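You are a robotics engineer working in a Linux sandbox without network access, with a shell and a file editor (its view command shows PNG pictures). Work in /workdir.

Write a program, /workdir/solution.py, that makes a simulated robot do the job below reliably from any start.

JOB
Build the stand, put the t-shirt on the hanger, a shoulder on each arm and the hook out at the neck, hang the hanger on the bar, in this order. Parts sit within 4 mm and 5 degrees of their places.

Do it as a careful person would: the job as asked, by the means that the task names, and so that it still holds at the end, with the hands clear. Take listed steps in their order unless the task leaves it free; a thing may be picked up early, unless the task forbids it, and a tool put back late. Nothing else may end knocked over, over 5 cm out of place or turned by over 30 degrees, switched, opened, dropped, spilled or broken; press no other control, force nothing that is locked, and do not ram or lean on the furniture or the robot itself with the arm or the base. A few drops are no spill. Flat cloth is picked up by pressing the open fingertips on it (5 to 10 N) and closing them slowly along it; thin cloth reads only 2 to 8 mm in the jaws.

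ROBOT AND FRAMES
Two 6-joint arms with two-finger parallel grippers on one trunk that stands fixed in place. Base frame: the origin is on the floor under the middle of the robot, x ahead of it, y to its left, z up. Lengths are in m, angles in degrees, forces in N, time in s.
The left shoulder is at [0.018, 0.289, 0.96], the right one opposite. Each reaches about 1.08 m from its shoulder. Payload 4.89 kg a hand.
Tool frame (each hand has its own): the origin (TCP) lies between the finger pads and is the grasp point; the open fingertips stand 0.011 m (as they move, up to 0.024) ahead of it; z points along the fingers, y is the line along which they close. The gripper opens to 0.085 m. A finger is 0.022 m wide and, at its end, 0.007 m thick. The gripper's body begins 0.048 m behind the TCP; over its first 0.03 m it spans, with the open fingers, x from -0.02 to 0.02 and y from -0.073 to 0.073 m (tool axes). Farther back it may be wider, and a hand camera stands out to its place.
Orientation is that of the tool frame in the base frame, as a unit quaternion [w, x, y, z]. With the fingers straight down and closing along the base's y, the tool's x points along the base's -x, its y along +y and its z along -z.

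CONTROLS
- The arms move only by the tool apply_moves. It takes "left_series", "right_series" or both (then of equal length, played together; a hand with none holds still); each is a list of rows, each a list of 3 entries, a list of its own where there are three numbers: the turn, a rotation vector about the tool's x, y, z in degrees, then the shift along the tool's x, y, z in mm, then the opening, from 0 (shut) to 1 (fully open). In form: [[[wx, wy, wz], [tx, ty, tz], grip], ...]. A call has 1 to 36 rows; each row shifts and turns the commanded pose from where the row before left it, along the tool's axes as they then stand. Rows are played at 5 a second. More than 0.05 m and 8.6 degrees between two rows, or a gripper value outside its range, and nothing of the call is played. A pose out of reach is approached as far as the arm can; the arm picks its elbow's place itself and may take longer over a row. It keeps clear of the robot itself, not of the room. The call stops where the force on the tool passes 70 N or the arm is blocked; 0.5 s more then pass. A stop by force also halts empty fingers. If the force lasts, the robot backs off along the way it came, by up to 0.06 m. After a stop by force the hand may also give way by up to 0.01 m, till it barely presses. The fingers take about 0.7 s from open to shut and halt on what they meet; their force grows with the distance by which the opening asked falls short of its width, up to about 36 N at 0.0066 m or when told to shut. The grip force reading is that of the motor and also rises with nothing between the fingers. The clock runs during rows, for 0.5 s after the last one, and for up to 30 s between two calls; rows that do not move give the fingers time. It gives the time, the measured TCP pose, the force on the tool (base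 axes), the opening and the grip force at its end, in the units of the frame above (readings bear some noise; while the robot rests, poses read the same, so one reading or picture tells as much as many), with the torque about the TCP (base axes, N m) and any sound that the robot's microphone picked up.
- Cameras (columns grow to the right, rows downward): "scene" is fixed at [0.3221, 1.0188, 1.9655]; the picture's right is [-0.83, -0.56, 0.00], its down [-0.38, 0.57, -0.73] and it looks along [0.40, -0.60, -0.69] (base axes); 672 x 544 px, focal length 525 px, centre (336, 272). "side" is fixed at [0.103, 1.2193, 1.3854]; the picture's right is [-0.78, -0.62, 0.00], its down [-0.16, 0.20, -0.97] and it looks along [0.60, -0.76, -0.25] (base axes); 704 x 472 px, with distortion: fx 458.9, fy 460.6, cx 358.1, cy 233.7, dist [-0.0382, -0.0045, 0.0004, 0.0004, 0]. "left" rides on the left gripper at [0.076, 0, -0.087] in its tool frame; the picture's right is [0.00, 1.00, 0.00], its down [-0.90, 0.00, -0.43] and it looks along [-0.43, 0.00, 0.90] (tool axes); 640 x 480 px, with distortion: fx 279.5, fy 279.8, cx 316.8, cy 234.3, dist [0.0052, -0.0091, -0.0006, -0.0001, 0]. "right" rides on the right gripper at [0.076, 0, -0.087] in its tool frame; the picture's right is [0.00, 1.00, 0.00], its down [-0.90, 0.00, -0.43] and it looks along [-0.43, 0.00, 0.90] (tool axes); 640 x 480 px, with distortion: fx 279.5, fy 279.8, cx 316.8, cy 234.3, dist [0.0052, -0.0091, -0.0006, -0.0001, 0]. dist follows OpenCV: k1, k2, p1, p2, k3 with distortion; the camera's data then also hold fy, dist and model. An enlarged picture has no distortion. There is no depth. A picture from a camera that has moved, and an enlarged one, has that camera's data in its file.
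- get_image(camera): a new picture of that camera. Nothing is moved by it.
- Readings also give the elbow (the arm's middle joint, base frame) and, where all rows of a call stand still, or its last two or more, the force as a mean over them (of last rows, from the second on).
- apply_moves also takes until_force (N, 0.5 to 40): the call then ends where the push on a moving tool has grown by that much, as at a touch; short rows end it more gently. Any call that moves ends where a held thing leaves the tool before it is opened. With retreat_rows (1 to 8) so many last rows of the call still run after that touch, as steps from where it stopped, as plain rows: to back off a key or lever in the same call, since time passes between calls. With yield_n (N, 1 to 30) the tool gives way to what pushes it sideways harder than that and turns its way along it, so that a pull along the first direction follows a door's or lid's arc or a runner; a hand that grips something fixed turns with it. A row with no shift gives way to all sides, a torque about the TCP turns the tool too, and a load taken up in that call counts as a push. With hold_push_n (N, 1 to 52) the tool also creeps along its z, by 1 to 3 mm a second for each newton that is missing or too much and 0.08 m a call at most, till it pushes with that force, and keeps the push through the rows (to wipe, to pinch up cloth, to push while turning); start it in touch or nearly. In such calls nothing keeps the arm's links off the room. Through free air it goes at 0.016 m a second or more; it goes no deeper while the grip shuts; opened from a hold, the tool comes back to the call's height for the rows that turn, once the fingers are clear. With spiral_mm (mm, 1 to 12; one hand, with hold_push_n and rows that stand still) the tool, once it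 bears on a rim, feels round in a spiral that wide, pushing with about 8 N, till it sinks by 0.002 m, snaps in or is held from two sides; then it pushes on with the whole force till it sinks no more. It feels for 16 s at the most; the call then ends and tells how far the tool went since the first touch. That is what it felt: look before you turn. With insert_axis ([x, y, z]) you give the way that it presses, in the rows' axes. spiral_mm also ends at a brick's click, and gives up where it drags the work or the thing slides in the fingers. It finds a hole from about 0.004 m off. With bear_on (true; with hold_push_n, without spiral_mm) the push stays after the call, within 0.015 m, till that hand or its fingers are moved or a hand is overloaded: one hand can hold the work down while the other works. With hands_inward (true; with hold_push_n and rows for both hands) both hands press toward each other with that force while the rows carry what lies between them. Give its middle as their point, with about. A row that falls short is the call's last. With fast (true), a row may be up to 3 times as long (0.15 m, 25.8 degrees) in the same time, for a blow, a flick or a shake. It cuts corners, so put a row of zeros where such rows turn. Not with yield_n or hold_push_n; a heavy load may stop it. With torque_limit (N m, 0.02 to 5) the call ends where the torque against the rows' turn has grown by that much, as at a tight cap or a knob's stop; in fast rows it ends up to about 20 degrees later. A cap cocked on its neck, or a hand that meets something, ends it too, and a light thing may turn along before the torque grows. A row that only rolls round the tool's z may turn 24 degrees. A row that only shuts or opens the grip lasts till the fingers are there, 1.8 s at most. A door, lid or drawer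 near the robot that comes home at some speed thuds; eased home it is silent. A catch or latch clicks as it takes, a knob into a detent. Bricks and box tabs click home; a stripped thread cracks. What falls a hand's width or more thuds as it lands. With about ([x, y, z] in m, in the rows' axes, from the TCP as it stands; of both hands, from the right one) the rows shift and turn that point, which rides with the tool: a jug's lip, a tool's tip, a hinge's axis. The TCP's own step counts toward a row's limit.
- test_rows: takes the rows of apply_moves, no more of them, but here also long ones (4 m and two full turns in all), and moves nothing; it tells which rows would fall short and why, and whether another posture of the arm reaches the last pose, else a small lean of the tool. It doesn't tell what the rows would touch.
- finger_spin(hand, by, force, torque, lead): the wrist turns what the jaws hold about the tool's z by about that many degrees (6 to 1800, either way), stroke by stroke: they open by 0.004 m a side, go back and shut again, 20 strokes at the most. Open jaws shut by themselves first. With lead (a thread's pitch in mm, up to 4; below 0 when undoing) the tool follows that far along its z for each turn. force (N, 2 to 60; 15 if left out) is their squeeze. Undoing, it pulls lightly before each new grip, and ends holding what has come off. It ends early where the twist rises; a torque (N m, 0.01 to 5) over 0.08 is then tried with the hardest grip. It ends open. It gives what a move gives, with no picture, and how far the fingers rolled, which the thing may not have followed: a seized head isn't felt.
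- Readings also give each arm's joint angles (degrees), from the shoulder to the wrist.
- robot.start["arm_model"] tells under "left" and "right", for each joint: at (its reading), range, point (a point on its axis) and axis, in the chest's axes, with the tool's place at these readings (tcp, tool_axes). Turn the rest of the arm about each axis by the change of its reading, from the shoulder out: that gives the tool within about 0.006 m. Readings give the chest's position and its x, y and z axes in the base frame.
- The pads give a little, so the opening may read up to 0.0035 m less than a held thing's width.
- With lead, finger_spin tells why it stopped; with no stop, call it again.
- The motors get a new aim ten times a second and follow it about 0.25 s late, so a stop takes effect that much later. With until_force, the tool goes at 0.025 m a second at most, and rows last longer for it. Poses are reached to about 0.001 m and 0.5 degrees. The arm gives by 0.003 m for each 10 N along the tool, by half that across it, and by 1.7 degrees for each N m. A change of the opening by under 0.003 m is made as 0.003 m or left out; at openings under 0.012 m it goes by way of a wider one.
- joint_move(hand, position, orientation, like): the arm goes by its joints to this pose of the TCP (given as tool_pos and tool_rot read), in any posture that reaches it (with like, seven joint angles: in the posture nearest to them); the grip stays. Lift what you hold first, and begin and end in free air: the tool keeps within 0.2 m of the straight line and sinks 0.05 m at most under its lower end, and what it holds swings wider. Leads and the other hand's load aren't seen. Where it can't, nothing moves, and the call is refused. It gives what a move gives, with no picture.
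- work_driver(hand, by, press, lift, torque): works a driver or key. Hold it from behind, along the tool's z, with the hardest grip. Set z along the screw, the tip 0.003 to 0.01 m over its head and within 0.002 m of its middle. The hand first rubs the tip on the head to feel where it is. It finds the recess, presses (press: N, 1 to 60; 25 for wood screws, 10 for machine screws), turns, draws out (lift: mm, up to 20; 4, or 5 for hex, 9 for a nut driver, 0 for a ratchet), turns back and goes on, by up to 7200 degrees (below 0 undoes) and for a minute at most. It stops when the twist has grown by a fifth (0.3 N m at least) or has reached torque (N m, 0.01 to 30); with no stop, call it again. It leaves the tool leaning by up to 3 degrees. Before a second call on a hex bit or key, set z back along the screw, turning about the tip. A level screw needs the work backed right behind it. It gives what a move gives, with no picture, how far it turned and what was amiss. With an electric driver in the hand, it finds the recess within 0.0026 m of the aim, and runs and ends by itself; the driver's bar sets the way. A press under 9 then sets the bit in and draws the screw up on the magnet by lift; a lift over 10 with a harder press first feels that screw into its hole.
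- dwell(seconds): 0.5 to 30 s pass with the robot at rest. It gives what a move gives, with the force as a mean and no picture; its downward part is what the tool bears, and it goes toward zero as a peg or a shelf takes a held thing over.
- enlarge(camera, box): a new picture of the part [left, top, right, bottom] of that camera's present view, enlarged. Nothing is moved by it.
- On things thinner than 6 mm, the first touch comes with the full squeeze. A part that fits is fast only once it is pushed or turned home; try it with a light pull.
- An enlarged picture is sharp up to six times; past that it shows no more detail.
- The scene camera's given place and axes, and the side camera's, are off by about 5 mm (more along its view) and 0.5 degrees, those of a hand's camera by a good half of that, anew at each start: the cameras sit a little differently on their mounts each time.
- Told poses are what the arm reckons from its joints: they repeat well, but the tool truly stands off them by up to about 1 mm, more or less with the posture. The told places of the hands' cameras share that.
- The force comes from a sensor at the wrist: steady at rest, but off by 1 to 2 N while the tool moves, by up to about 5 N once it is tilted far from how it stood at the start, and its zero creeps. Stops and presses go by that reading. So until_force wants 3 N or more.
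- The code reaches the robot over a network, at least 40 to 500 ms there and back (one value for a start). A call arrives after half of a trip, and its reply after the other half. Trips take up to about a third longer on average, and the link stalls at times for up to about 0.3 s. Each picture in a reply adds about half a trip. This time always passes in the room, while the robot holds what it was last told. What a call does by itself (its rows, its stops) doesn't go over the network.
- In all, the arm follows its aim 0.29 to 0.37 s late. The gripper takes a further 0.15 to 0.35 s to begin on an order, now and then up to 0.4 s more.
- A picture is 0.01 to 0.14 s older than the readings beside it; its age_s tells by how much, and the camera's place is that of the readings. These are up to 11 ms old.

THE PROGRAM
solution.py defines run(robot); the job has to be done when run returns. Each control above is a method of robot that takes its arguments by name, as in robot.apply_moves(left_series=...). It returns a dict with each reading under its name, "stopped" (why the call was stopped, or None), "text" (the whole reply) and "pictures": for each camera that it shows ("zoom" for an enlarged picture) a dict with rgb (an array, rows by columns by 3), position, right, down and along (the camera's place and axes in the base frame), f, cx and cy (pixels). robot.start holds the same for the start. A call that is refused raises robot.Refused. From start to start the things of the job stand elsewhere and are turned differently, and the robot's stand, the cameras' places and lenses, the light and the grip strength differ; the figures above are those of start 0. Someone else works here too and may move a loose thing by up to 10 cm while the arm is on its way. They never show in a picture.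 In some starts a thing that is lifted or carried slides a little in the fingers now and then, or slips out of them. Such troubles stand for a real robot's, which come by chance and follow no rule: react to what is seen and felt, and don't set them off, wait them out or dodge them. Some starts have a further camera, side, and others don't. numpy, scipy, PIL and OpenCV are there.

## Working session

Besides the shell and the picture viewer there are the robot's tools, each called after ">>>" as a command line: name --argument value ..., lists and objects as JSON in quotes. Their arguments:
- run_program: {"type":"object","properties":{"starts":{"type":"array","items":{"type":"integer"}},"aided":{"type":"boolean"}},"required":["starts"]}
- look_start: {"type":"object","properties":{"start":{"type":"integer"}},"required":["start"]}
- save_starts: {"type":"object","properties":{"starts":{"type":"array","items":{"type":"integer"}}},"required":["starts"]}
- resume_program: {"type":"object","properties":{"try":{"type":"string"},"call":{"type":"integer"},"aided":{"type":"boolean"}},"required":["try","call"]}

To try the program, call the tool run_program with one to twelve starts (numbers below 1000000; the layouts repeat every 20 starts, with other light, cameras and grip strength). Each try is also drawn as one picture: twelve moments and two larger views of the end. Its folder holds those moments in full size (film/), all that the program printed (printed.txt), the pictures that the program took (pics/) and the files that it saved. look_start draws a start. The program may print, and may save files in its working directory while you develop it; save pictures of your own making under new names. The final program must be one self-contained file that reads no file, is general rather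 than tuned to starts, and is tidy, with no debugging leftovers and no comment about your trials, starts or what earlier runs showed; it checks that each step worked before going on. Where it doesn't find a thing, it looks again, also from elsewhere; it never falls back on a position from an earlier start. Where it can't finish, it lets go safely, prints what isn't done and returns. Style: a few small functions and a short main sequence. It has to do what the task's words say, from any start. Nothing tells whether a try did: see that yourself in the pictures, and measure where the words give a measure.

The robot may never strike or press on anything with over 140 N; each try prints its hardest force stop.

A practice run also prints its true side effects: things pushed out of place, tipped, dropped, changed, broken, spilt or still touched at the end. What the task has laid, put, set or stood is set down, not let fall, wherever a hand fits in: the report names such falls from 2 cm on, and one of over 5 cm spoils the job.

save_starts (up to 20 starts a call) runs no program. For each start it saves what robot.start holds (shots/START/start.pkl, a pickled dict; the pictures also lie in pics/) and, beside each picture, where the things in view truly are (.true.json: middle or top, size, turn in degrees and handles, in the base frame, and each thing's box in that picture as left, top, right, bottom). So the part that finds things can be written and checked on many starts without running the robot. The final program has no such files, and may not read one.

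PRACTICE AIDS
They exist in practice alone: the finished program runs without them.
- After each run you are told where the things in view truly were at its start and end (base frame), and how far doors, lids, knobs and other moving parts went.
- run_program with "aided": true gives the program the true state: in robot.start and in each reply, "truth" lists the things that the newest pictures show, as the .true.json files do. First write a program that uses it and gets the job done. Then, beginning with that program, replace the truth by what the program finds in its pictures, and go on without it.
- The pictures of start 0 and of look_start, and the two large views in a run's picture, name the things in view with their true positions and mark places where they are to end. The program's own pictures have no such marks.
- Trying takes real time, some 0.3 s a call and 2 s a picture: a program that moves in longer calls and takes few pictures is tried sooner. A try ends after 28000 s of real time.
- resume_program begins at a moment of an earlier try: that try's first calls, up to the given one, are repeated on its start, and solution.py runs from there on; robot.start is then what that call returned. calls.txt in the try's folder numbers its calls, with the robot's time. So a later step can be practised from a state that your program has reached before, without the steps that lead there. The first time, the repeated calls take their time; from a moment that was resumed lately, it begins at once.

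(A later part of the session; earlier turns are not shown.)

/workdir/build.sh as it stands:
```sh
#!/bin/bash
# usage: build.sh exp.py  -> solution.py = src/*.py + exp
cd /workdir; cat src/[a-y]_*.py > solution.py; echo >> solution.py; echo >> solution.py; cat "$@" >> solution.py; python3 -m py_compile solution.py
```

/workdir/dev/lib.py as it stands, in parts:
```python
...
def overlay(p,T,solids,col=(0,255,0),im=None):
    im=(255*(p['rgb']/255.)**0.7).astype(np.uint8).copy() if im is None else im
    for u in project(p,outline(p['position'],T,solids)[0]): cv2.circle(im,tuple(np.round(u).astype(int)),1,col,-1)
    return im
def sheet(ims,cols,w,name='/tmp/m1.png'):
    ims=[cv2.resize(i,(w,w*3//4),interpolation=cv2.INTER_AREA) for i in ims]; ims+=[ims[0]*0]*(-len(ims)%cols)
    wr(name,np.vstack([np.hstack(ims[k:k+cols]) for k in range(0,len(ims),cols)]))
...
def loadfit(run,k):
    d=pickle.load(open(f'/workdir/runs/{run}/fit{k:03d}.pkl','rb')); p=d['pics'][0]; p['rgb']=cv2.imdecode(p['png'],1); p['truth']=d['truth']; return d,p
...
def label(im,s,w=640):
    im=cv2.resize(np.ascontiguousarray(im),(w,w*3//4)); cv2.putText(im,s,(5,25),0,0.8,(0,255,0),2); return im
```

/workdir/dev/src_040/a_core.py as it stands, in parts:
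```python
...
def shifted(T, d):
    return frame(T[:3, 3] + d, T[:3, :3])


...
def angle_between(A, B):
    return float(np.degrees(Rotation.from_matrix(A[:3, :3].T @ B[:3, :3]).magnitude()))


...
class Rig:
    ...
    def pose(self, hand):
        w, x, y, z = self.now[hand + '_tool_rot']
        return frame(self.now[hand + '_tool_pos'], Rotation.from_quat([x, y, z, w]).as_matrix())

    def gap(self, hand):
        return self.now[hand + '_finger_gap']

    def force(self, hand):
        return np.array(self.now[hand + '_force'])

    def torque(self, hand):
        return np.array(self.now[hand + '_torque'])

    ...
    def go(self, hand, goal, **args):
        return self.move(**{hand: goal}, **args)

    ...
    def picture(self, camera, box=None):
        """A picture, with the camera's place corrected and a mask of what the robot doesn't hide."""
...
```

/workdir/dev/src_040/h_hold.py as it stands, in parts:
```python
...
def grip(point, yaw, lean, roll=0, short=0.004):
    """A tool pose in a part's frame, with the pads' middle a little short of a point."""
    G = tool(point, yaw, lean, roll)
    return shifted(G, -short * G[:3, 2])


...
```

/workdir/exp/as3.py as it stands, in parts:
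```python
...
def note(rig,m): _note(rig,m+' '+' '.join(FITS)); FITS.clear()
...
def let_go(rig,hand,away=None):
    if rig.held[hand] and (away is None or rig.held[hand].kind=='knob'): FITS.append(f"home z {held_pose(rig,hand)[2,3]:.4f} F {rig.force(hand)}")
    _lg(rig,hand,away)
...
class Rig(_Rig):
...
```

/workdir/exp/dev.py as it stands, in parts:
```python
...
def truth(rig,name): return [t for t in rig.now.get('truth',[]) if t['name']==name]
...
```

```bash
cd /workdir; awk '$2>105 && $2<160' runs/040_start354/calls.txt | cut -c1-330; grep -h "tube unseen home z 0.7" runs/04*_start*/log.txt runs/03[48]_start*/log.txt | awk '{print $9}' | sort | tr '\n' ' '; python3 - <<'E'
exec(open('dev/lib.py').read())
ims=[]
for k in (13,14,17,18,19,20,21,22):
    d,p=loadfit('040_start354',k); ims.append(label(overlay(p,d['R'],d['solids']),f"{k} {d['score']:.2f}"))
sheet(ims,3,640)
E
```

```text
41 105.6 s apply_moves
42 107.1 s apply_moves
43 109.0 s apply_moves
44 113.8 s apply_moves
45 115.5 s apply_moves
46 119.8 s apply_moves
47 120.0 s enlarge
48 122.5 s apply_moves
49 122.8 s enlarge
50 124.5 s apply_moves
51 128.8 s apply_moves
52 130.5 s apply_moves
53 133.8 s apply_moves
54 135.4 s apply_moves
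55 137.4 s apply_moves
56 138.9 s apply_moves
57 142.2 s apply_moves
58 144.5 s apply_moves
59 146.0 s apply_moves
60 147.1 s apply_moves
61 148.8 s apply_moves
62 153.2 s apply_moves
63 153.4 s enlarge
64 155.8 s apply_moves
65 156.1 s enlarge
66 158.1 s apply_moves
0.7229 0.7304 0.7307 0.7308 0.7308 0.7308 0.7310 0.7311 0.7314 0.7314 0.7314 0.7315 0.7315 0.7316 0.7317 0.7317 0.7317 0.7318 0.7318 0.7318 0.7318 0.7319 0.7319 0.7319 0.7320 0.7320 0.7321 0.7321 0.7321 0.7321 0.7321 0.7322 0.7323 0.7323 0.7323 0.7323 0.7324 0.7324 0.7324 0.7324 0.7325 0.7325 0.7325 0.7325 0.7325 0.7327 0.7327 0.7328 0.7328 0.7328 0.7328 0.7330 0.7330 0.7330 0.7330 0.7331 0.7331 0.7333 0.7334 0.7335 0.7336 0.7338 0.7338 0.7338 0.7338 0.7339 0.7340 0.7341 0.7341 0.7345 0.7346 0.7360 
```

View /tmp/m1.png

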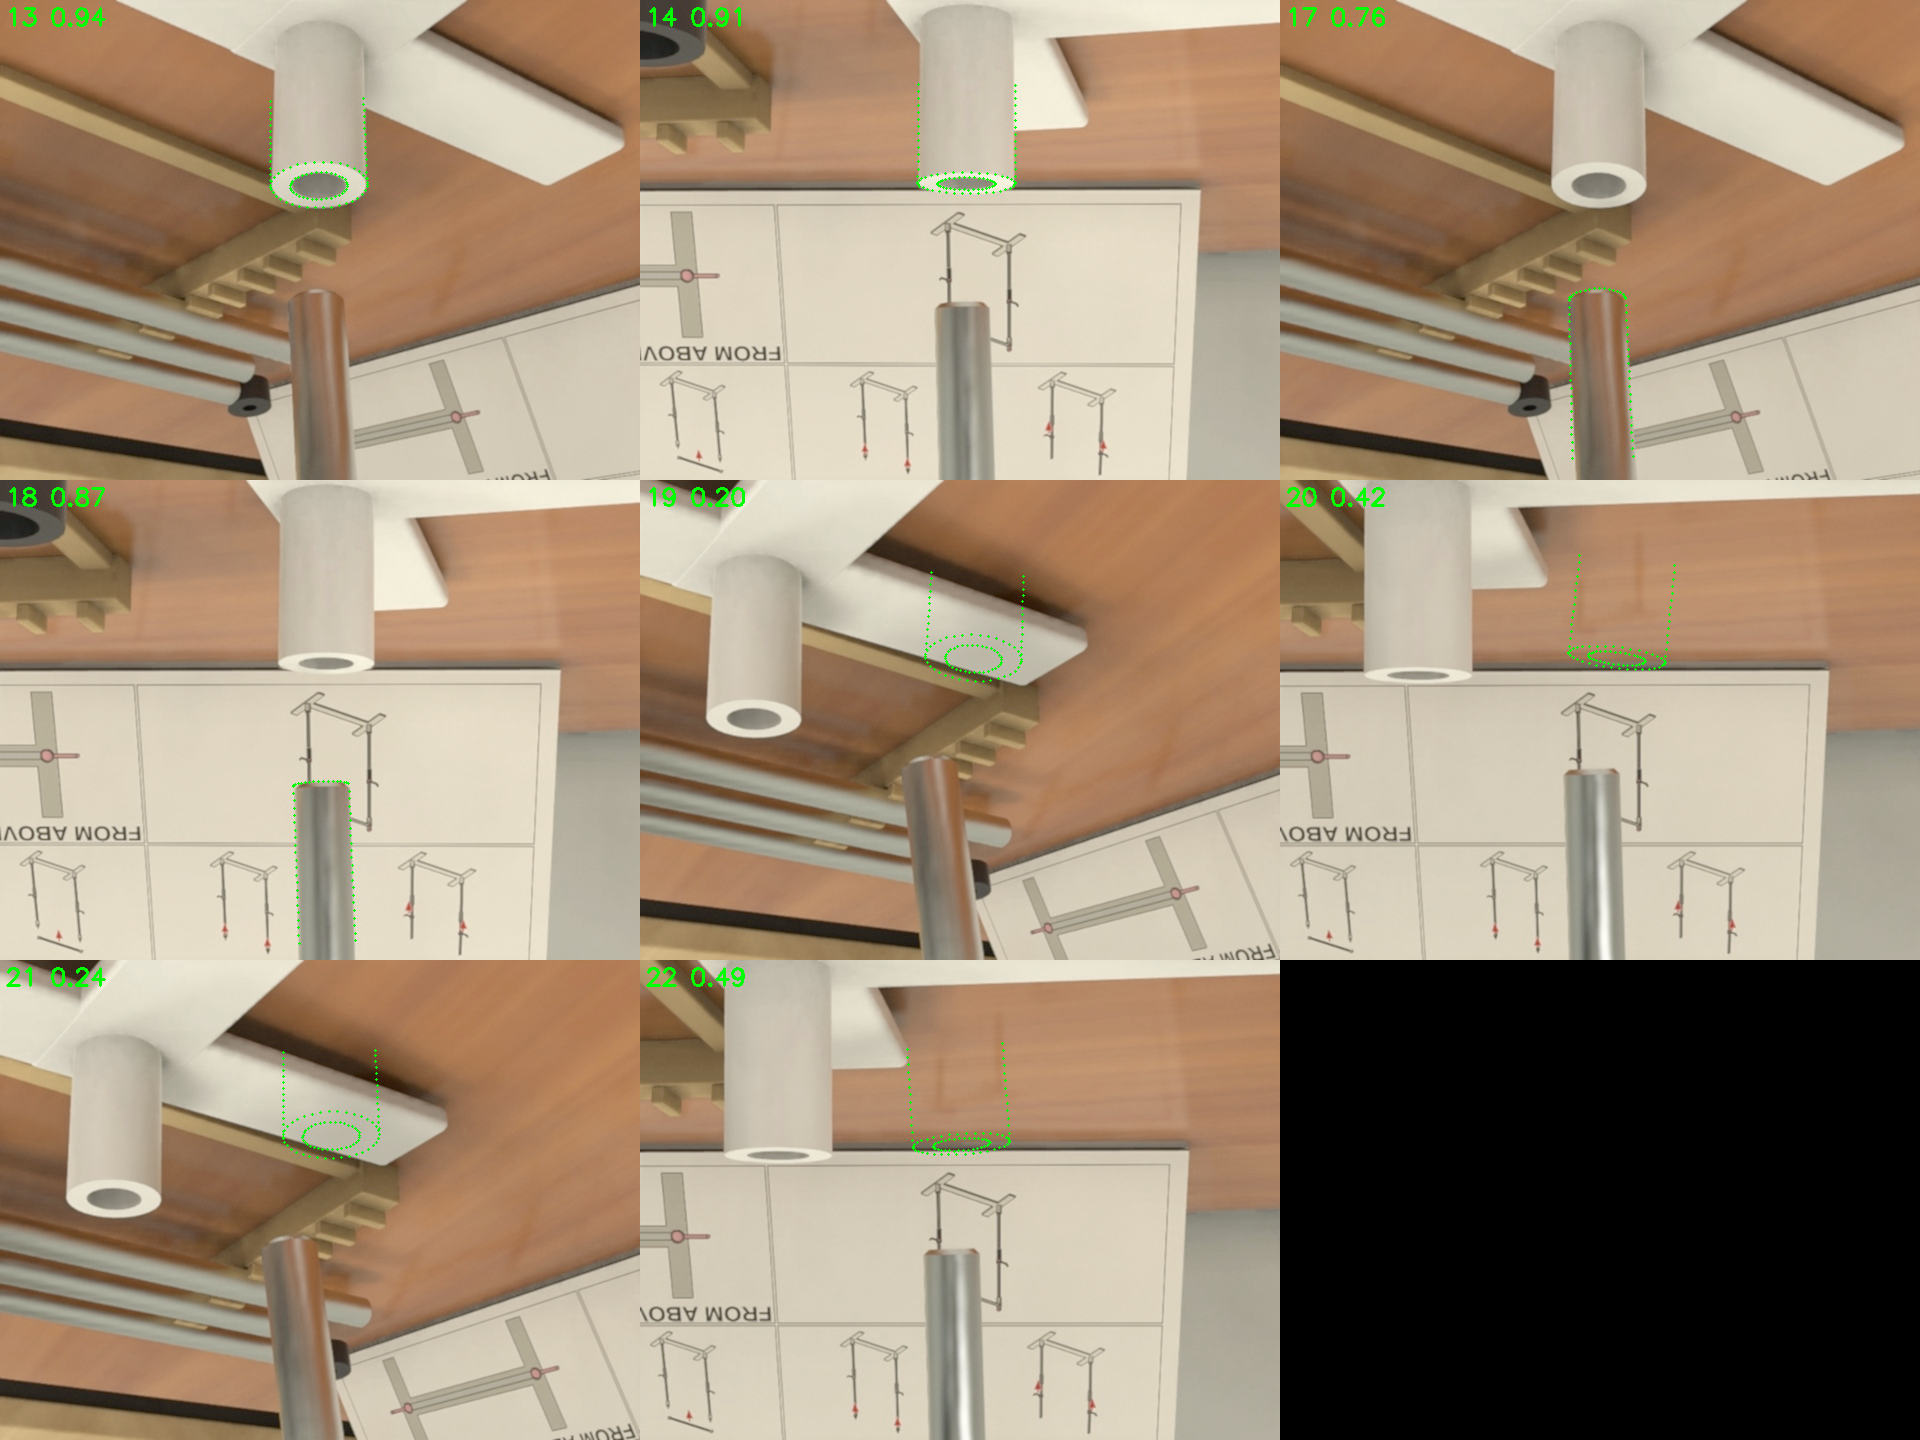

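```bash
cd /workdir; cat > exp/peek.py <<'E'
def run(robot):
    rig=Rig(robot)
    rig.picture('scene')
    for t in rig.now['truth']:
        if t['name'] in('steel tube','rail base'): note(rig,f"{t['name']} {t['centre']} yaw {t['yaw']} tilt {t['tilt']}")
    note(rig,f"pose {rig.pose('right').round(4).tolist()} F {rig.force('right')} T {rig.torque('right')} gap {rig.gap('right')}")
    T=rig.pose('right')
    for dz in (0.005,0.01,0.02,0.04,0.06):
        rig.grip['right']=0
        rig.go('right',shifted(T,dz*Z),step=0.005); rig.picture('scene')
        note(rig,f"up {dz} F {rig.force('right')} T {rig.torque('right')} "+str([(t['centre'],t['tilt']) for t in truth(rig,'rail base')]))
E
./build.sh exp/dev.py exp/as3.py exp/peek.py; ls runs | tail -3
```

```text
040_start361
040_start363
040_start366
```

>>> resume_program --try "040_start354" --call 57 --aided true

```text
start 354: the program ran to its end; ended at 153 s after 11 calls; force stops 0; side effects: cr tube2 is still touched; picture: runs/041_start354/film.png
truly, at the start (base frame, m): rail base middle [0.897, 0.083, 0.751], turned -93.0 degrees; steel tube middle [0.862, -0.228, 0.746], turned -97.0 degrees; steel tube middle [0.852, -0.311, 0.746], turned -97.0 degrees; tube joiner middle [0.713, -0.129, 0.758], turned -115.0 degrees; side hook middle [0.645, 0.336, 0.731], turned 156.0 degrees; post head middle [0.65, -0.045, 0.756], turned 82.0 degrees; steel tube middle [0.857, -0.27, 0.746], turned -97.0 degrees; steel tube middle [0.847, -0.353, 0.746], turned -97.0 degrees; tube joiner middle [0.672, 0.272, 0.758], turned 73.0 degrees; side hook middle [0.648, 0.171, 0.731], turned -119.0 degrees; post head middle [0.631, 0.1, 0.756], turned -7.0 degrees; top bar middle [0.842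, -0.395, 0.746], turned -7.0 degrees; end knob middle [0.673, 0.008, 0.732], turned 117.0 degrees; end knob middle [0.57, 0.166, 0.732], turned -84.0 degrees; t-shirt middle [0.679, 0.54, 0.755], its own corners (two of the hem, then the upper outer ends) [[0.646, 0.523, 0.734], [0.612, 0.552, 0.721], [0.657, 0.495, 0.721], [0.592, 0.607, 0.721]], the middle of its top edge [0.721, 0.555, 0.722], 15% lying open; hanger middle [0.969, 0.581, 0.742], turned -83.0 degrees
truly, at the end (base frame, m): rail base middle [0.898, 0.082, 0.751], turned -92.0 degrees; steel tube middle [0.907, 0.282, 0.899], turned 91.0 degrees; steel tube middle [0.852, -0.311, 0.746], turned -97.0 degrees; tube joiner middle [0.713, -0.129, 0.758], turned -115.0 degrees; side hook middle [0.645, 0.336, 0.731], turned 156.0 degrees; post head middle [0.65, -0.045, 0.756], turned 82.0 degrees; steel tube middle [0.893, -0.118, 0.983], turned -82.0 degrees; steel tube middle [0.847, -0.352, 0.746], turned -97.0 degrees; tube joiner middle [0.672, 0.272, 0.758], turned 73.0 degrees; side hook middle [0.648, 0.171, 0.731], turned -119.0 degrees; post head middle [0.631, 0.1, 0.756], turned -7.0 degrees; top bar middle [0.842, -0.394, 0.746], turned -7.0 degrees; end knob middle [0.673, 0.008, 0.732], turned 117.0 degrees; end knob middle [0.57, 0.166, 0.732], turned -84.0 degrees; t-shirt middle [0.679, 0.54, 0.755], its own corners (two of the hem, then the upper outer ends) [[0.646, 0.523, 0.734], [0.612, 0.552, 0.721], [0.657, 0.495, 0.721], [0.592, 0.607, 0.721]], the middle of its top edge [0.721, 0.555, 0.722], 15% lying open; hanger middle [0.969, 0.581, 0.742], turned -83.0 degrees
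```

```bash
cd /workdir; cat runs/041_start354/log.txt; cat src/h_hold.py
```

```text
[05:51:12 t=142.2] rail base [0.897, 0.083, 0.751] yaw -93.0 tilt 0 
[05:51:12 t=142.2] steel tube [0.907, 0.282, 0.899] yaw 90.0 tilt 0 
[05:51:12 t=142.2] steel tube [0.852, -0.311, 0.746] yaw -97.0 tilt 90 
[05:51:12 t=142.2] steel tube [0.894, -0.117, 0.923] yaw -81.0 tilt 178 
[05:51:12 t=142.2] steel tube [0.847, -0.352, 0.746] yaw -97.0 tilt 90 
[05:51:12 t=142.2] pose [[-0.4558, -0.3445, 0.8207, 0.8871], [-0.1503, 0.9386, 0.3105, -0.1192], [-0.8773, 0.0182, -0.4796, 0.8677], [0.0, 0.0, 0.0, 1.0]] F [-2.6  1.3 -1.2] T [-0.38 -0.34 -0.21] gap 0.0156 
[05:51:15 t=144.2] up 0.005 F [  0.1   1.4 -10.8] T [-0.6  -0.39 -0.11] [([0.898, 0.082, 0.752], 0)] 
[05:51:17 t=145.8] up 0.01 F [ 2.5  0.1 -1. ] T [-0.4  -0.29 -0.2 ] [([0.898, 0.082, 0.751], 0)] 
[05:51:20 t=147.5] up 0.02 F [ 3.4  0.1 -3.1] T [-0.41 -0.33 -0.16] [([0.898, 0.082, 0.751], 0)] 
[05:51:22 t=149.8] up 0.04 F [ 1.7  1.8 -2.1] T [-0.13 -0.09 -0.09] [([0.898, 0.082, 0.751], 0)] 
[05:51:25 t=152.0] up 0.06 F [ 0.7  2.7 -2.6] T [-0.19 -0.21 -0.25] [([0.898, 0.082, 0.751], 0)] 


# ---------------------------------------------------------------- picking, passing and setting down

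WIDTH = {'tube': 0.016, 'joiner': 0.025, 'hook': 0.027, 'head': 0.025, 'bar': 0.016, 'knob': 0.025, 'hanger': 0.005}
ROUND = ('tube', 'joiner', 'head', 'knob')
MEETING_PLACE = np.array([0.66, 0, 1.12])


def grip(point, yaw, lean, roll=0, short=0.004):
    """A tool pose in a part's frame, with the pads' middle a little short of a point."""
    G = tool(point, yaw, lean, roll)
    return shifted(G, -short * G[:3, 2])


def side_grips(kind, hand):
    """Grips from the side, as they are needed high on a post."""
    if kind == 'tube':
        return [grip(s * Z, 0, lean, roll) for lean, roll in ((60, 0), (75, 0), (90, 0), (75, 180), (90, 180))
                for s in (0.125, 0.145, 0.11, 0.165, 0.185, 0.205, 0.225)]
    if kind == 'hook':
        return [grip([0.033, 0, 0.004], -SIDE[hand] * yaw, 90, -90 * SIDE[hand]) for yaw in (90, 100, 80)]
    if kind == 'bar':
        return [grip([0.16, 0, 0.008], yaw, 90, 90) for yaw in (-100, -110, -120)]
    return [grip({'joiner': 0.055, 'head': 0.015, 'knob': 0.016}[kind] * Z, 0, lean) for lean in (90, 105, 75)]


def top_grips(kind):
    if kind == 'hook':
        return [frame(0.007 * Z, turn(X, over)) @ grip([x, 0, 0.001], yaw, lean)
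                for over in (0, 180) for x in (0, 0.032) for yaw, lean in ((0, 20), (180, -20), (0, 0), (180, 0), (0, 35))]
    if kind == 'bar':
        return [grip([x, 0, 0.008], yaw, lean) for x in (0, 0.04, -0.04) for lean in (0, 20) for yaw in (0, 180)]
    return [grip({'joiner': 0.057, 'head': 0.045, 'knob': 0.02}[kind] * Z, 0, lean)
            for lean in {'tube': (), 'joiner': (40, 50), 'head': (15, 30), 'knob': (45,)}[kind]]


def likenesses(part, hand):
    """The poses in which a part looks the same."""
    poses = [part.pose]
    if part.kind in ('tube', 'joiner'):
        poses.append(part.pose @ frame(SOLIDS[part.kind][0][1], turn(Y, 180) @ turn(Z, 180)))
    if part.kind == 'bar':
        poses.append(part.pose @ frame(0 * Z, turn(Z, 180)))
    if part.kind in ROUND and abs(part.pose[2, 2]) > 0.9:
        foot = min(poses, key=lambda T: T[2, 3])[:3, 3]
        poses = [frame(foot, turn(Z, outward(hand, foot) + yaw)) for yaw in (0, 15, -15, 30, -30, 50, -50, 70, -70, 90, -90)]
    return poses


def above_table(T):
    """A tool pose drawn back along the fingers till their tips clear the table."""
    lack = TABLE + 0.0005 - (T[2, 3] + 0.024 * T[2, 2] - 0.011 * abs(T[2, 0]) - 0.022 * abs(T[2, 1]))
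    return shifted(T, max(lack, 0) * T[:3, 2] / T[2, 2])


def opening_for(kind):
    return (WIDTH[kind] + (0.014 if kind in LONG else 0.022)) / SPAN


def holds(rig, hand):
    """Whether the part is still in the hand; forgets it if not."""
    if rig.held[hand] and rig.gap(hand) < 0.003:
        rig.held[hand] = None
    return bool(rig.held[hand])


def held_pose(rig, hand):
    return rig.pose(hand) @ rig.held[hand].pose


def let_go(rig, hand, away=None):
    rig.jaws(hand, min(1, (rig.gap(hand) + 0.02) / SPAN), 2)
    rig.held[hand] = None
    if away is not None:
        rig.go(hand, shifted(rig.pose(hand), away), step=0.025)


def back_off(rig, hand, distance=0.07):
    let_go(rig, hand, -distance * rig.pose(hand)[:3, 2])


def close_on(rig, hand, kind, T):
    """Shuts the jaws on a part that stands at T."""
    if not 0.003 < rig.jaws(hand, 0, 1) < WIDTH[kind] + 0.004:
        back_off(rig, hand)
        raise Failed(f'the {hand} hand missed the {kind}')
    if kind in ROUND:
        T = T @ frame(0 * Z, turn(Z, yaw_of(rig.pose(hand)[:3, 2] @ T[:3, :3])))
    rig.held[hand] = Part(kind, np.linalg.inv(rig.pose(hand)) @ T)


def pickups(rig, part, hand):
    """(ease, part pose, grip) of the ways in which a hand can take a part where it lies.

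    At a pinch the hand leans more than it should, or a finger brushes the base or another loose thing."""
    room, tight = (Room(rig, hand, gap=opening_for(part.kind) * SPAN, beside=NOTHING, without=[part, 'shirt'] + more)
                   for more in ([], ['base'] + rig.loose))
    for leans, worth in (((0,), 1), ((20, -20, 35, -35), 0.01)):
        free = False
        for G, P, lean in product(side_grips(part.kind, hand) + top_grips(part.kind), likenesses(part, hand), leans):
            T = P @ G @ frame(0 * Z, turn(Y, lean))
            if T[2, 2] < -0.6 and abs(T[2, 1]) < 0.1:
                way = above_table(T), shifted(above_table(T), 0.08 * Z)
                if (ease := room.ease(*way)) > 0 or tight.ease(*way) > 0:
                    free |= ease > 0
                    misses = sum(np.linalg.norm(way[0][:3, 3] - spot) < 0.012 for spot in rig.misses)
                    yield max(worth * ease, 1e-4 / (2 - ease)) * 0.01 ** misses, P, np.linalg.inv(P) @ way[0]
        if free:
            break


def pick(rig, hand, part, P, G):
    """Picks up a part; tells whether the fingers came all the way down to it."""
    T = P @ G
    above = shifted(T, 0.08 * (Z - T[2, 1] * T[:3, 1]))
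    travel(rig, hand, above, opening_for(part.kind))
    rig.go(hand, T, step=0.005, options=dict(until_force=6))
    short = rig.pose(hand)[2, 3] - T[2, 3]
    try:
        if short > 0.03:
            rig.go(hand, above)
            raise Failed(f'something is in the way to the {part.kind}')
        if short > 0.004:
            rig.go(hand, shifted(rig.pose(hand), 0.004 * Z))
        close_on(rig, hand, part.kind, P)
    except Failed:
        rig.misses.append(T[:3, 3])
        raise
    rig.loose.remove(part)
    if rig.go(hand, shifted(T, 0.09 * Z), step=0.02) or not holds(rig, hand):
        raise Failed(f'the {part.kind} slipped')
    return short <= 0.004


def meetings(rig, giver, kind, G, wanted):
    """(ease, giver's pose, taker's pose) of the ways to pass a part held by grip G to one of the wanted grips."""
    taker = OTHER[giver]
    for G2, b, a in product(wanted, (35, 20, 50, 0), (35, 50, 20, 65) if kind in ROUND else (None,)):
        if kind == 'tube' and abs(G2[2, 3] - G[2, 3]) < 0.05:
            continue
        spin = -SIDE[taker] * b - yaw_of(G2[:3, 2])
        place = MEETING_PLACE - G2[2, 3] * Z
        over = turn(G2[:3, 2], 180 if G[2, 2] > 0.6 else 0)
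        giving = frame(place, turn(Z, spin if a is None else -SIDE[giver] * a) @ over) @ G
        taking = frame(place, turn(Z, spin) @ over) @ G2
        if slack(q := joints_for(giver, giving)) > 8 and slack(joints_for(giver, giving @ frame(-0.08 * Z))) > 0:
            room = Room(rig, taker, gap=0.04, beside=arm_balls(giver, q, WIDTH[kind], NOTHING))
            if (ease := room.ease(taking, shifted(taking, -0.07 * taking[:3, 2]))) > 0:
                yield ease, giving, taking


def take_over(rig, taker, T):
    """The taker grips, at the pose T, the part that the other hand holds."""
    part = rig.held[OTHER[taker]]
    travel(rig, taker, shifted(T, -0.07 * T[:3, 2]), 0.45)
    if not holds(rig, OTHER[taker]) or rig.go(taker, T, step=0.005, options=dict(until_force=8)):
        rig.go(taker, shifted(T, -0.07 * T[:3, 2]))
        raise Failed(f'the {part.kind} is not where the {taker} hand reached for it')
    close_on(rig, taker, part.kind, rig.pose(OTHER[taker]) @ part.pose)


def hand_over(rig, giver, giving, taking):
    park(rig, OTHER[giver])
    travel(rig, giver, giving)
    take_over(rig, OTHER[giver], taking)
    back_off(rig, giver, 0.08)
    park(rig, giver)


def set_down(rig, hand):
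    """Puts the held part on a free spot of the table that both hands reach."""
    kind, G = rig.held[hand].kind, np.linalg.inv(rig.held[hand].pose)
    park(rig, OTHER[hand])
    room = Room(rig, hand, gap=WIDTH[kind] + 0.022, load=NOTHING)
    ahead = (rig.sockets['left'][0] + rig.sockets['right'][0]) / 2

    def rate(P):
        balls = Part(kind, P).balls()
        free = min(distances(balls, room.things).min() / 0.06, (balls[:, 0].min() - ahead + 0.3) / 0.02)
        return min(free, room.ease(above_table(P @ G), shifted(P @ G, 0.08 * Z))) if free > 0 else 0

    spots = product(RESTS[kind], (0, 0.06, -0.06, 0.12, -0.12, 0.2, -0.2), (0.22, 0.17, 0.26), (0, 30, -30, 60, -60, 90, -90, 135, -135, 180))
    poses = (frame([ahead - back, y, TABLE], turn(Z, outward(hand, [ahead - back, y, 0]) + yaw)) @ rest for rest, y, back, yaw in spots)
    P = choose((shifted(P, (P[:3, 3] - middle_of(kind, P)) * [1, 1, 0]) for P in poses if (P @ G)[2, 2] < -0.5), rate, f'no room to set the {kind} down')
    travel(rig, hand, shifted(P @ G, 0.08 * Z))
    rig.go(hand, shifted(P @ G, 0.02 * Z), step=0.02)
    rig.go(hand, shifted(P @ G, -0.01 * Z), step=0.002, options=dict(until_force=4))
    let_go(rig, hand, 0.09 * Z)
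    rig.loose.append(Part(kind, P))
```

```bash
cd /workdir; cat > exp/peek.py <<'E'
def run(robot):
    rig=Rig(robot); rig.grip['right']=0
    def show(m):
        rig.picture('scene')
        note(rig,f"{m} tcp {rig.pose('right')[:3,3]} F {rig.force('right')} T {rig.torque('right')} gap {rig.gap('right')} "+str([(t['centre'],t['tilt']) for t in truth(rig,'rail base')+truth(rig,'steel tube') if t['centre'][2]>0.75]))
    show('start')
    T=rig.pose('right')
    r=rig.go('right',shifted(T,-0.02*Z),step=0.002,options=dict(until_force=14,yield_n=2)); show(f'yield {r}')
    note(rig,f"turned {angle_between(T,rig.pose('right'))}")
    let_go(rig,'right'); show('open')
E
./build.sh exp/dev.py exp/as3.py exp/peek.py; for k in joiner hook head; do echo $k; grep -h "== .* $k unseen home z" runs/04*_start*/log.txt runs/03[48]_start*/log.txt | awk '{print $9}' | sort | tr '\n' ' '; echo; done;  grep -h "tube unseen home z 1" runs/04*_start*/log.txt runs/03[48]_start*/log.txt | awk '{print $9}' | sort | tr '\n' ' '; echo; for f in runs/040_start*/log.txt runs/03[48]_start*/log.txt; do grep -B2 "== .* tube" $f | grep mouth | grep -o "[0-9.]*deg"; done | sort -n | uniq -c | tr '\n' ' '; sed -n '/^def outline/,$p' src/f_see.py
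```

```text
joiner
1.0303 1.0303 1.0303 1.0307 1.0307 1.0308 1.0309 1.0309 1.0309 1.0310 1.0311 1.0311 1.0314 1.0314 1.0314 1.0314 1.0314 1.0315 1.0315 1.0315 1.0316 1.0316 1.0317 1.0317 1.0317 1.0317 1.0318 1.0318 1.0318 1.0318 1.0318 1.0319 1.0319 1.0319 1.0319 1.0319 1.0319 1.0320 1.0320 1.0321 1.0321 1.0321 1.0322 1.0322 1.0322 1.0322 1.0322 1.0323 1.0324 1.0324 1.0325 1.0325 1.0325 1.0325 1.0326 1.0326 1.0326 1.0327 1.0328 1.0328 1.0329 1.0330 1.0330 1.0330 1.0331 1.0333 1.0336 1.0339 1.0359 
hook
1.1064 1.1066 1.1066 1.1068 1.1068 1.1069 1.1069 1.1069 1.1069 1.1073 1.1075 1.1075 1.1076 1.1076 1.1077 1.1077 1.1077 1.1077 1.1077 1.1078 1.1078 1.1079 1.1079 1.1079 1.1079 1.1079 1.1079 1.1080 1.1080 1.1080 1.1080 1.1080 1.1080 1.1080 1.1081 1.1081 1.1081 1.1081 1.1082 1.1082 1.1082 1.1082 1.1082 1.1082 1.1082 1.1083 1.1083 1.1084 1.1084 1.1084 1.1085 1.1086 1.1086 1.1086 1.1087 1.1087 1.1088 1.1088 1.1090 1.1090 1.1090 1.1091 1.1091 1.1098 1.1099 
head
1.3705 1.3712 1.3712 1.3714 1.3715 1.3715 1.3718 1.3718 1.3720 1.3721 1.3721 1.3721 1.3723 1.3724 1.3724 1.3724 1.3725 1.3725 1.3725 1.3726 1.3726 1.3727 1.3727 1.3727 1.3727 1.3727 1.3727 1.3728 1.3728 1.3728 1.3729 1.3730 1.3730 1.3731 1.3731 1.3731 1.3732 1.3732 1.3733 1.3733 1.3734 1.3734 1.3735 1.3735 1.3736 1.3736 1.3737 1.3737 1.3737 1.3738 1.3738 1.3739 1.3740 1.3741 1.3742 1.3743 1.3747 1.3750 
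1.0721 1.0724 1.0725 1.0725 1.0726 1.0727 1.0728 1.0728 1.0730 1.0730 1.0731 1.0731 1.0731 1.0731 1.0731 1.0732 1.0732 1.0733 1.0733 1.0733 1.0734 1.0734 1.0734 1.0734 1.0734 1.0735 1.0735 1.0735 1.0738 1.0739 1.0739 1.0739 1.0740 1.0740 1.0740 1.0741 1.0741 1.0742 1.0742 1.0742 1.0742 1.0743 1.0743 1.0744 1.0744 1.0744 1.0745 1.0745 1.0745 1.0745 1.0746 1.0746 1.0747 1.0747 1.0747 1.0747 1.0749 1.0750 1.0750 1.0751 1.0753 1.0753 1.0755 1.0758 1.0764 1.0776 
      1 0.0deg      20 0.1deg      28 0.2deg      32 0.3deg      19 0.4deg      10 0.5deg       8 0.6deg       3 0.7deg       6 0.8deg       5 0.9deg       1 1.0deg       2 1.1deg       1 1.4deg       1 1.8deg       1 1.9deg def outline(eye, T, rims):
    """Points on the edges that cylinders' sides and second ends show to a camera, and the edges' directions there."""
    points, directions = [], []
    for a, b, r in rims:
        a, b = placed(T, [a, b])
        axis, length = unit(b - a), np.linalg.norm(b - a)
        out = spokes(axis, 36)
        shown = ((out @ (eye - b) > 0) & (length > 0.001) | (axis @ (eye - b) > 0)) & (r > 0.003)
        line = np.linspace(a, b, min(int(length / 0.002), 22))
        side = r * unit(np.cross(axis, eye - a))
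        points += [b + r * out[shown], line + side, line - side]
        directions += [np.cross(axis, out[shown]), np.tile(axis, (2 * len(line), 1))]
    return np.vstack(points), np.vstack(directions)


def edge_scores(pic, pixels, along, blur):
    """For rows of outline points, the share that lie on an edge of their own direction."""
    image = cv2.GaussianBlur(np.sqrt(pic['rgb'].astype(np.float32) + 4), (0, 0), blur)
    du, dv = (sample(cv2.Sobel(image, -1, *d) * blur / 8, pixels) for d in ((1, 0), (0, 1)))
    across, askew = (np.linalg.norm(du * a[:, None] + dv * b[:, None], axis=-1) for a, b in ((along[:, 1], -along[:, 0]), along.T))
    edge = np.maximum(across - 1.5 * askew, 0)
    return (edge / (edge + 0.08)).mean(-1)


def lattice(counts, steps):
    return np.stack(np.meshgrid(*(np.arange(-n, n + 1) * s for n, s in zip(counts, steps)), indexing='ij'), -1)


def edge_fit(pic, T, solids, shifts, turns=(), trust=0.01):
    """Moves a model within +-shifts and +-turns (rotation vectors) till it lies on the picture's edges.

    Returns the share of its outline that found an edge, and the pose."""
    ranges = np.array([np.r_[s, 0, 0, 0] for s in shifts] + [np.r_[0, 0, 0, np.radians(t)] for t in turns])
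    points, directions = outline(pic['position'], T, solids)
    along = project(pic, points + 0.001 * directions) - project(pic, points)
    along /= np.linalg.norm(along, axis=1, keepdims=True)

    def seen(tries):
        motions = tries.reshape(-1, len(ranges)) @ ranges
        return project(pic, (points - T[:3, 3]) @ Rotation.from_rotvec(-motions[:, 3:]).as_matrix() + T[:3, 3] + motions[:, None, :3])

    def rate(tries):
        away = (tries[..., :len(shifts)] ** 2).sum(-1)
        return edge_scores(pic, seen(tries), along, max(0.6 * step, 1.5)).reshape(away.shape) - trust * away / (away + 0.1)

    moves = seen(np.eye(len(ranges)) / 10) - project(pic, points)
    spans = 10 * np.abs(moves[..., 0] * along[:, 1] - moves[..., 1] * along[:, 0]).max(1)
    spans = np.clip(spans, 0.1, 600)
    step = next(s for s in np.arange(3, 999, 0.5) if np.prod(2 * (spans // s) + 1) < 9000)
    tries = lattice(spans // step, step / spans)
    scores = rate(tries)
    peaks = scores == ndimage.maximum_filter(scores, 3)
    best = tries[peaks][np.argsort(-scores[peaks])[:8]]
    while step > 0.4:
        step *= 0.7
        tries = best[:, None] + lattice([1] * len(spans), np.minimum(step / spans, 0.5)).reshape(-1, len(spans))
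        scores = rate(tries)
        best = tries[np.arange(len(best)), scores.argmax(1)]
    motion = best[scores.max(1).argmax()] @ ranges
    return scores.max(), frame(T[:3, 3] + motion[:3], Rotation.from_rotvec(motion[3:]).as_matrix() @ T[:3, :3])
```

>>> resume_program --try "040_start354" --call 57 --aided true

```text
start 354: the program ran to its end; ended at 148 s after 5 calls; force stops 0; side effects: none; picture: runs/042_start354/film.png
truly, at the start (base frame, m): rail base middle [0.897, 0.083, 0.751], turned -93.0 degrees; steel tube middle [0.862, -0.228, 0.746], turned -97.0 degrees; steel tube middle [0.852, -0.311, 0.746], turned -97.0 degrees; tube joiner middle [0.713, -0.129, 0.758], turned -115.0 degrees; side hook middle [0.645, 0.336, 0.731], turned 156.0 degrees; post head middle [0.65, -0.045, 0.756], turned 82.0 degrees; steel tube middle [0.857, -0.27, 0.746], turned -97.0 degrees; steel tube middle [0.847, -0.353, 0.746], turned -97.0 degrees; tube joiner middle [0.672, 0.272, 0.758], turned 73.0 degrees; side hook middle [0.648, 0.171, 0.731], turned -119.0 degrees; post head middle [0.631, 0.1, 0.756], turned -7.0 degrees; top bar middle [0.842, -0.395, 0.746], turned -7.0 degrees; end knob middle [0.673, 0.008, 0.732], turned 117.0 degrees; end knob middle [0.57, 0.166, 0.732], turned -84.0 degrees; t-shirt middle [0.679, 0.54, 0.755], its own corners (two of the hem, then the upper outer ends) [[0.646, 0.523, 0.734], [0.612, 0.552, 0.721], [0.657, 0.495, 0.721], [0.592, 0.607, 0.721]], the middle of its top edge [0.721, 0.555, 0.722], 15% lying open; hanger middle [0.969, 0.581, 0.742], turned -83.0 degrees
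truly, at the end (base frame, m): rail base middle [0.897, 0.082, 0.751], turned -93.0 degrees; steel tube middle [0.907, 0.282, 0.899], turned 90.0 degrees; steel tube middle [0.852, -0.311, 0.746], turned -97.0 degrees; tube joiner middle [0.713, -0.129, 0.758], turned -115.0 degrees; side hook middle [0.645, 0.336, 0.731], turned 156.0 degrees; post head middle [0.65, -0.045, 0.756], turned 82.0 degrees; steel tube middle [0.889, -0.118, 0.9], turned -82.0 degrees; steel tube middle [0.847, -0.352, 0.746], turned -97.0 degrees; tube joiner middle [0.672, 0.272, 0.758], turned 73.0 degrees; side hook middle [0.648, 0.171, 0.731], turned -119.0 degrees; post head middle [0.631, 0.1, 0.756], turned -7.0 degrees; top bar middle [0.842, -0.394, 0.746], turned -7.0 degrees; end knob middle [0.673, 0.008, 0.732], turned 117.0 degrees; end knob middle [0.57, 0.166, 0.732], turned -84.0 degrees; t-shirt middle [0.679, 0.54, 0.755], its own corners (two of the hem, then the upper outer ends) [[0.646, 0.523, 0.734], [0.612, 0.552, 0.721], [0.657, 0.495, 0.721], [0.592, 0.607, 0.721]], the middle of its top edge [0.721, 0.555, 0.722], 15% lying open; hanger middle [0.969, 0.581, 0.742], turned -83.0 degrees
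```

```bash
cd /workdir; cat runs/042_start354/log.txt
```

```text
[05:52:29 t=142.2] start tcp [ 0.8871 -0.1192  0.8677] F [-2.6  1.3 -1.2] T [-0.38 -0.34 -0.21] gap 0.0156 [([0.897, 0.083, 0.751], 0), ([0.907, 0.282, 0.899], 0), ([0.894, -0.117, 0.923], 178)] 
[05:52:32 t=144.6] yield stopped in row 7 (right hand): the force on the tool changed by as much as was asked; the commanded pose now lies on the row's line, as far along as the tool got tcp [ 0.8867 -0.1195  0.8658] F [-0.5  2.  -3.4] T [-0.26 -0.2  -0.15] gap 0.0156 [([0.897, 0.083, 0.751], 0), ([0.907, 0.282, 0.899], 0), ([0.894, -0.118, 0.921], 178)] 
[05:52:32 t=144.6] turned 0.1153884006734032 
[05:52:35 t=147.6] open tcp [ 0.8867 -0.1196  0.8664] F [ 1.1  2.3 -0.8] T [-0.2  -0.06 -0.17] gap 0.0351 [([0.897, 0.082, 0.751], 0), ([0.907, 0.282, 0.899], 0), ([0.888, -0.117, 0.9], 180)] 
```

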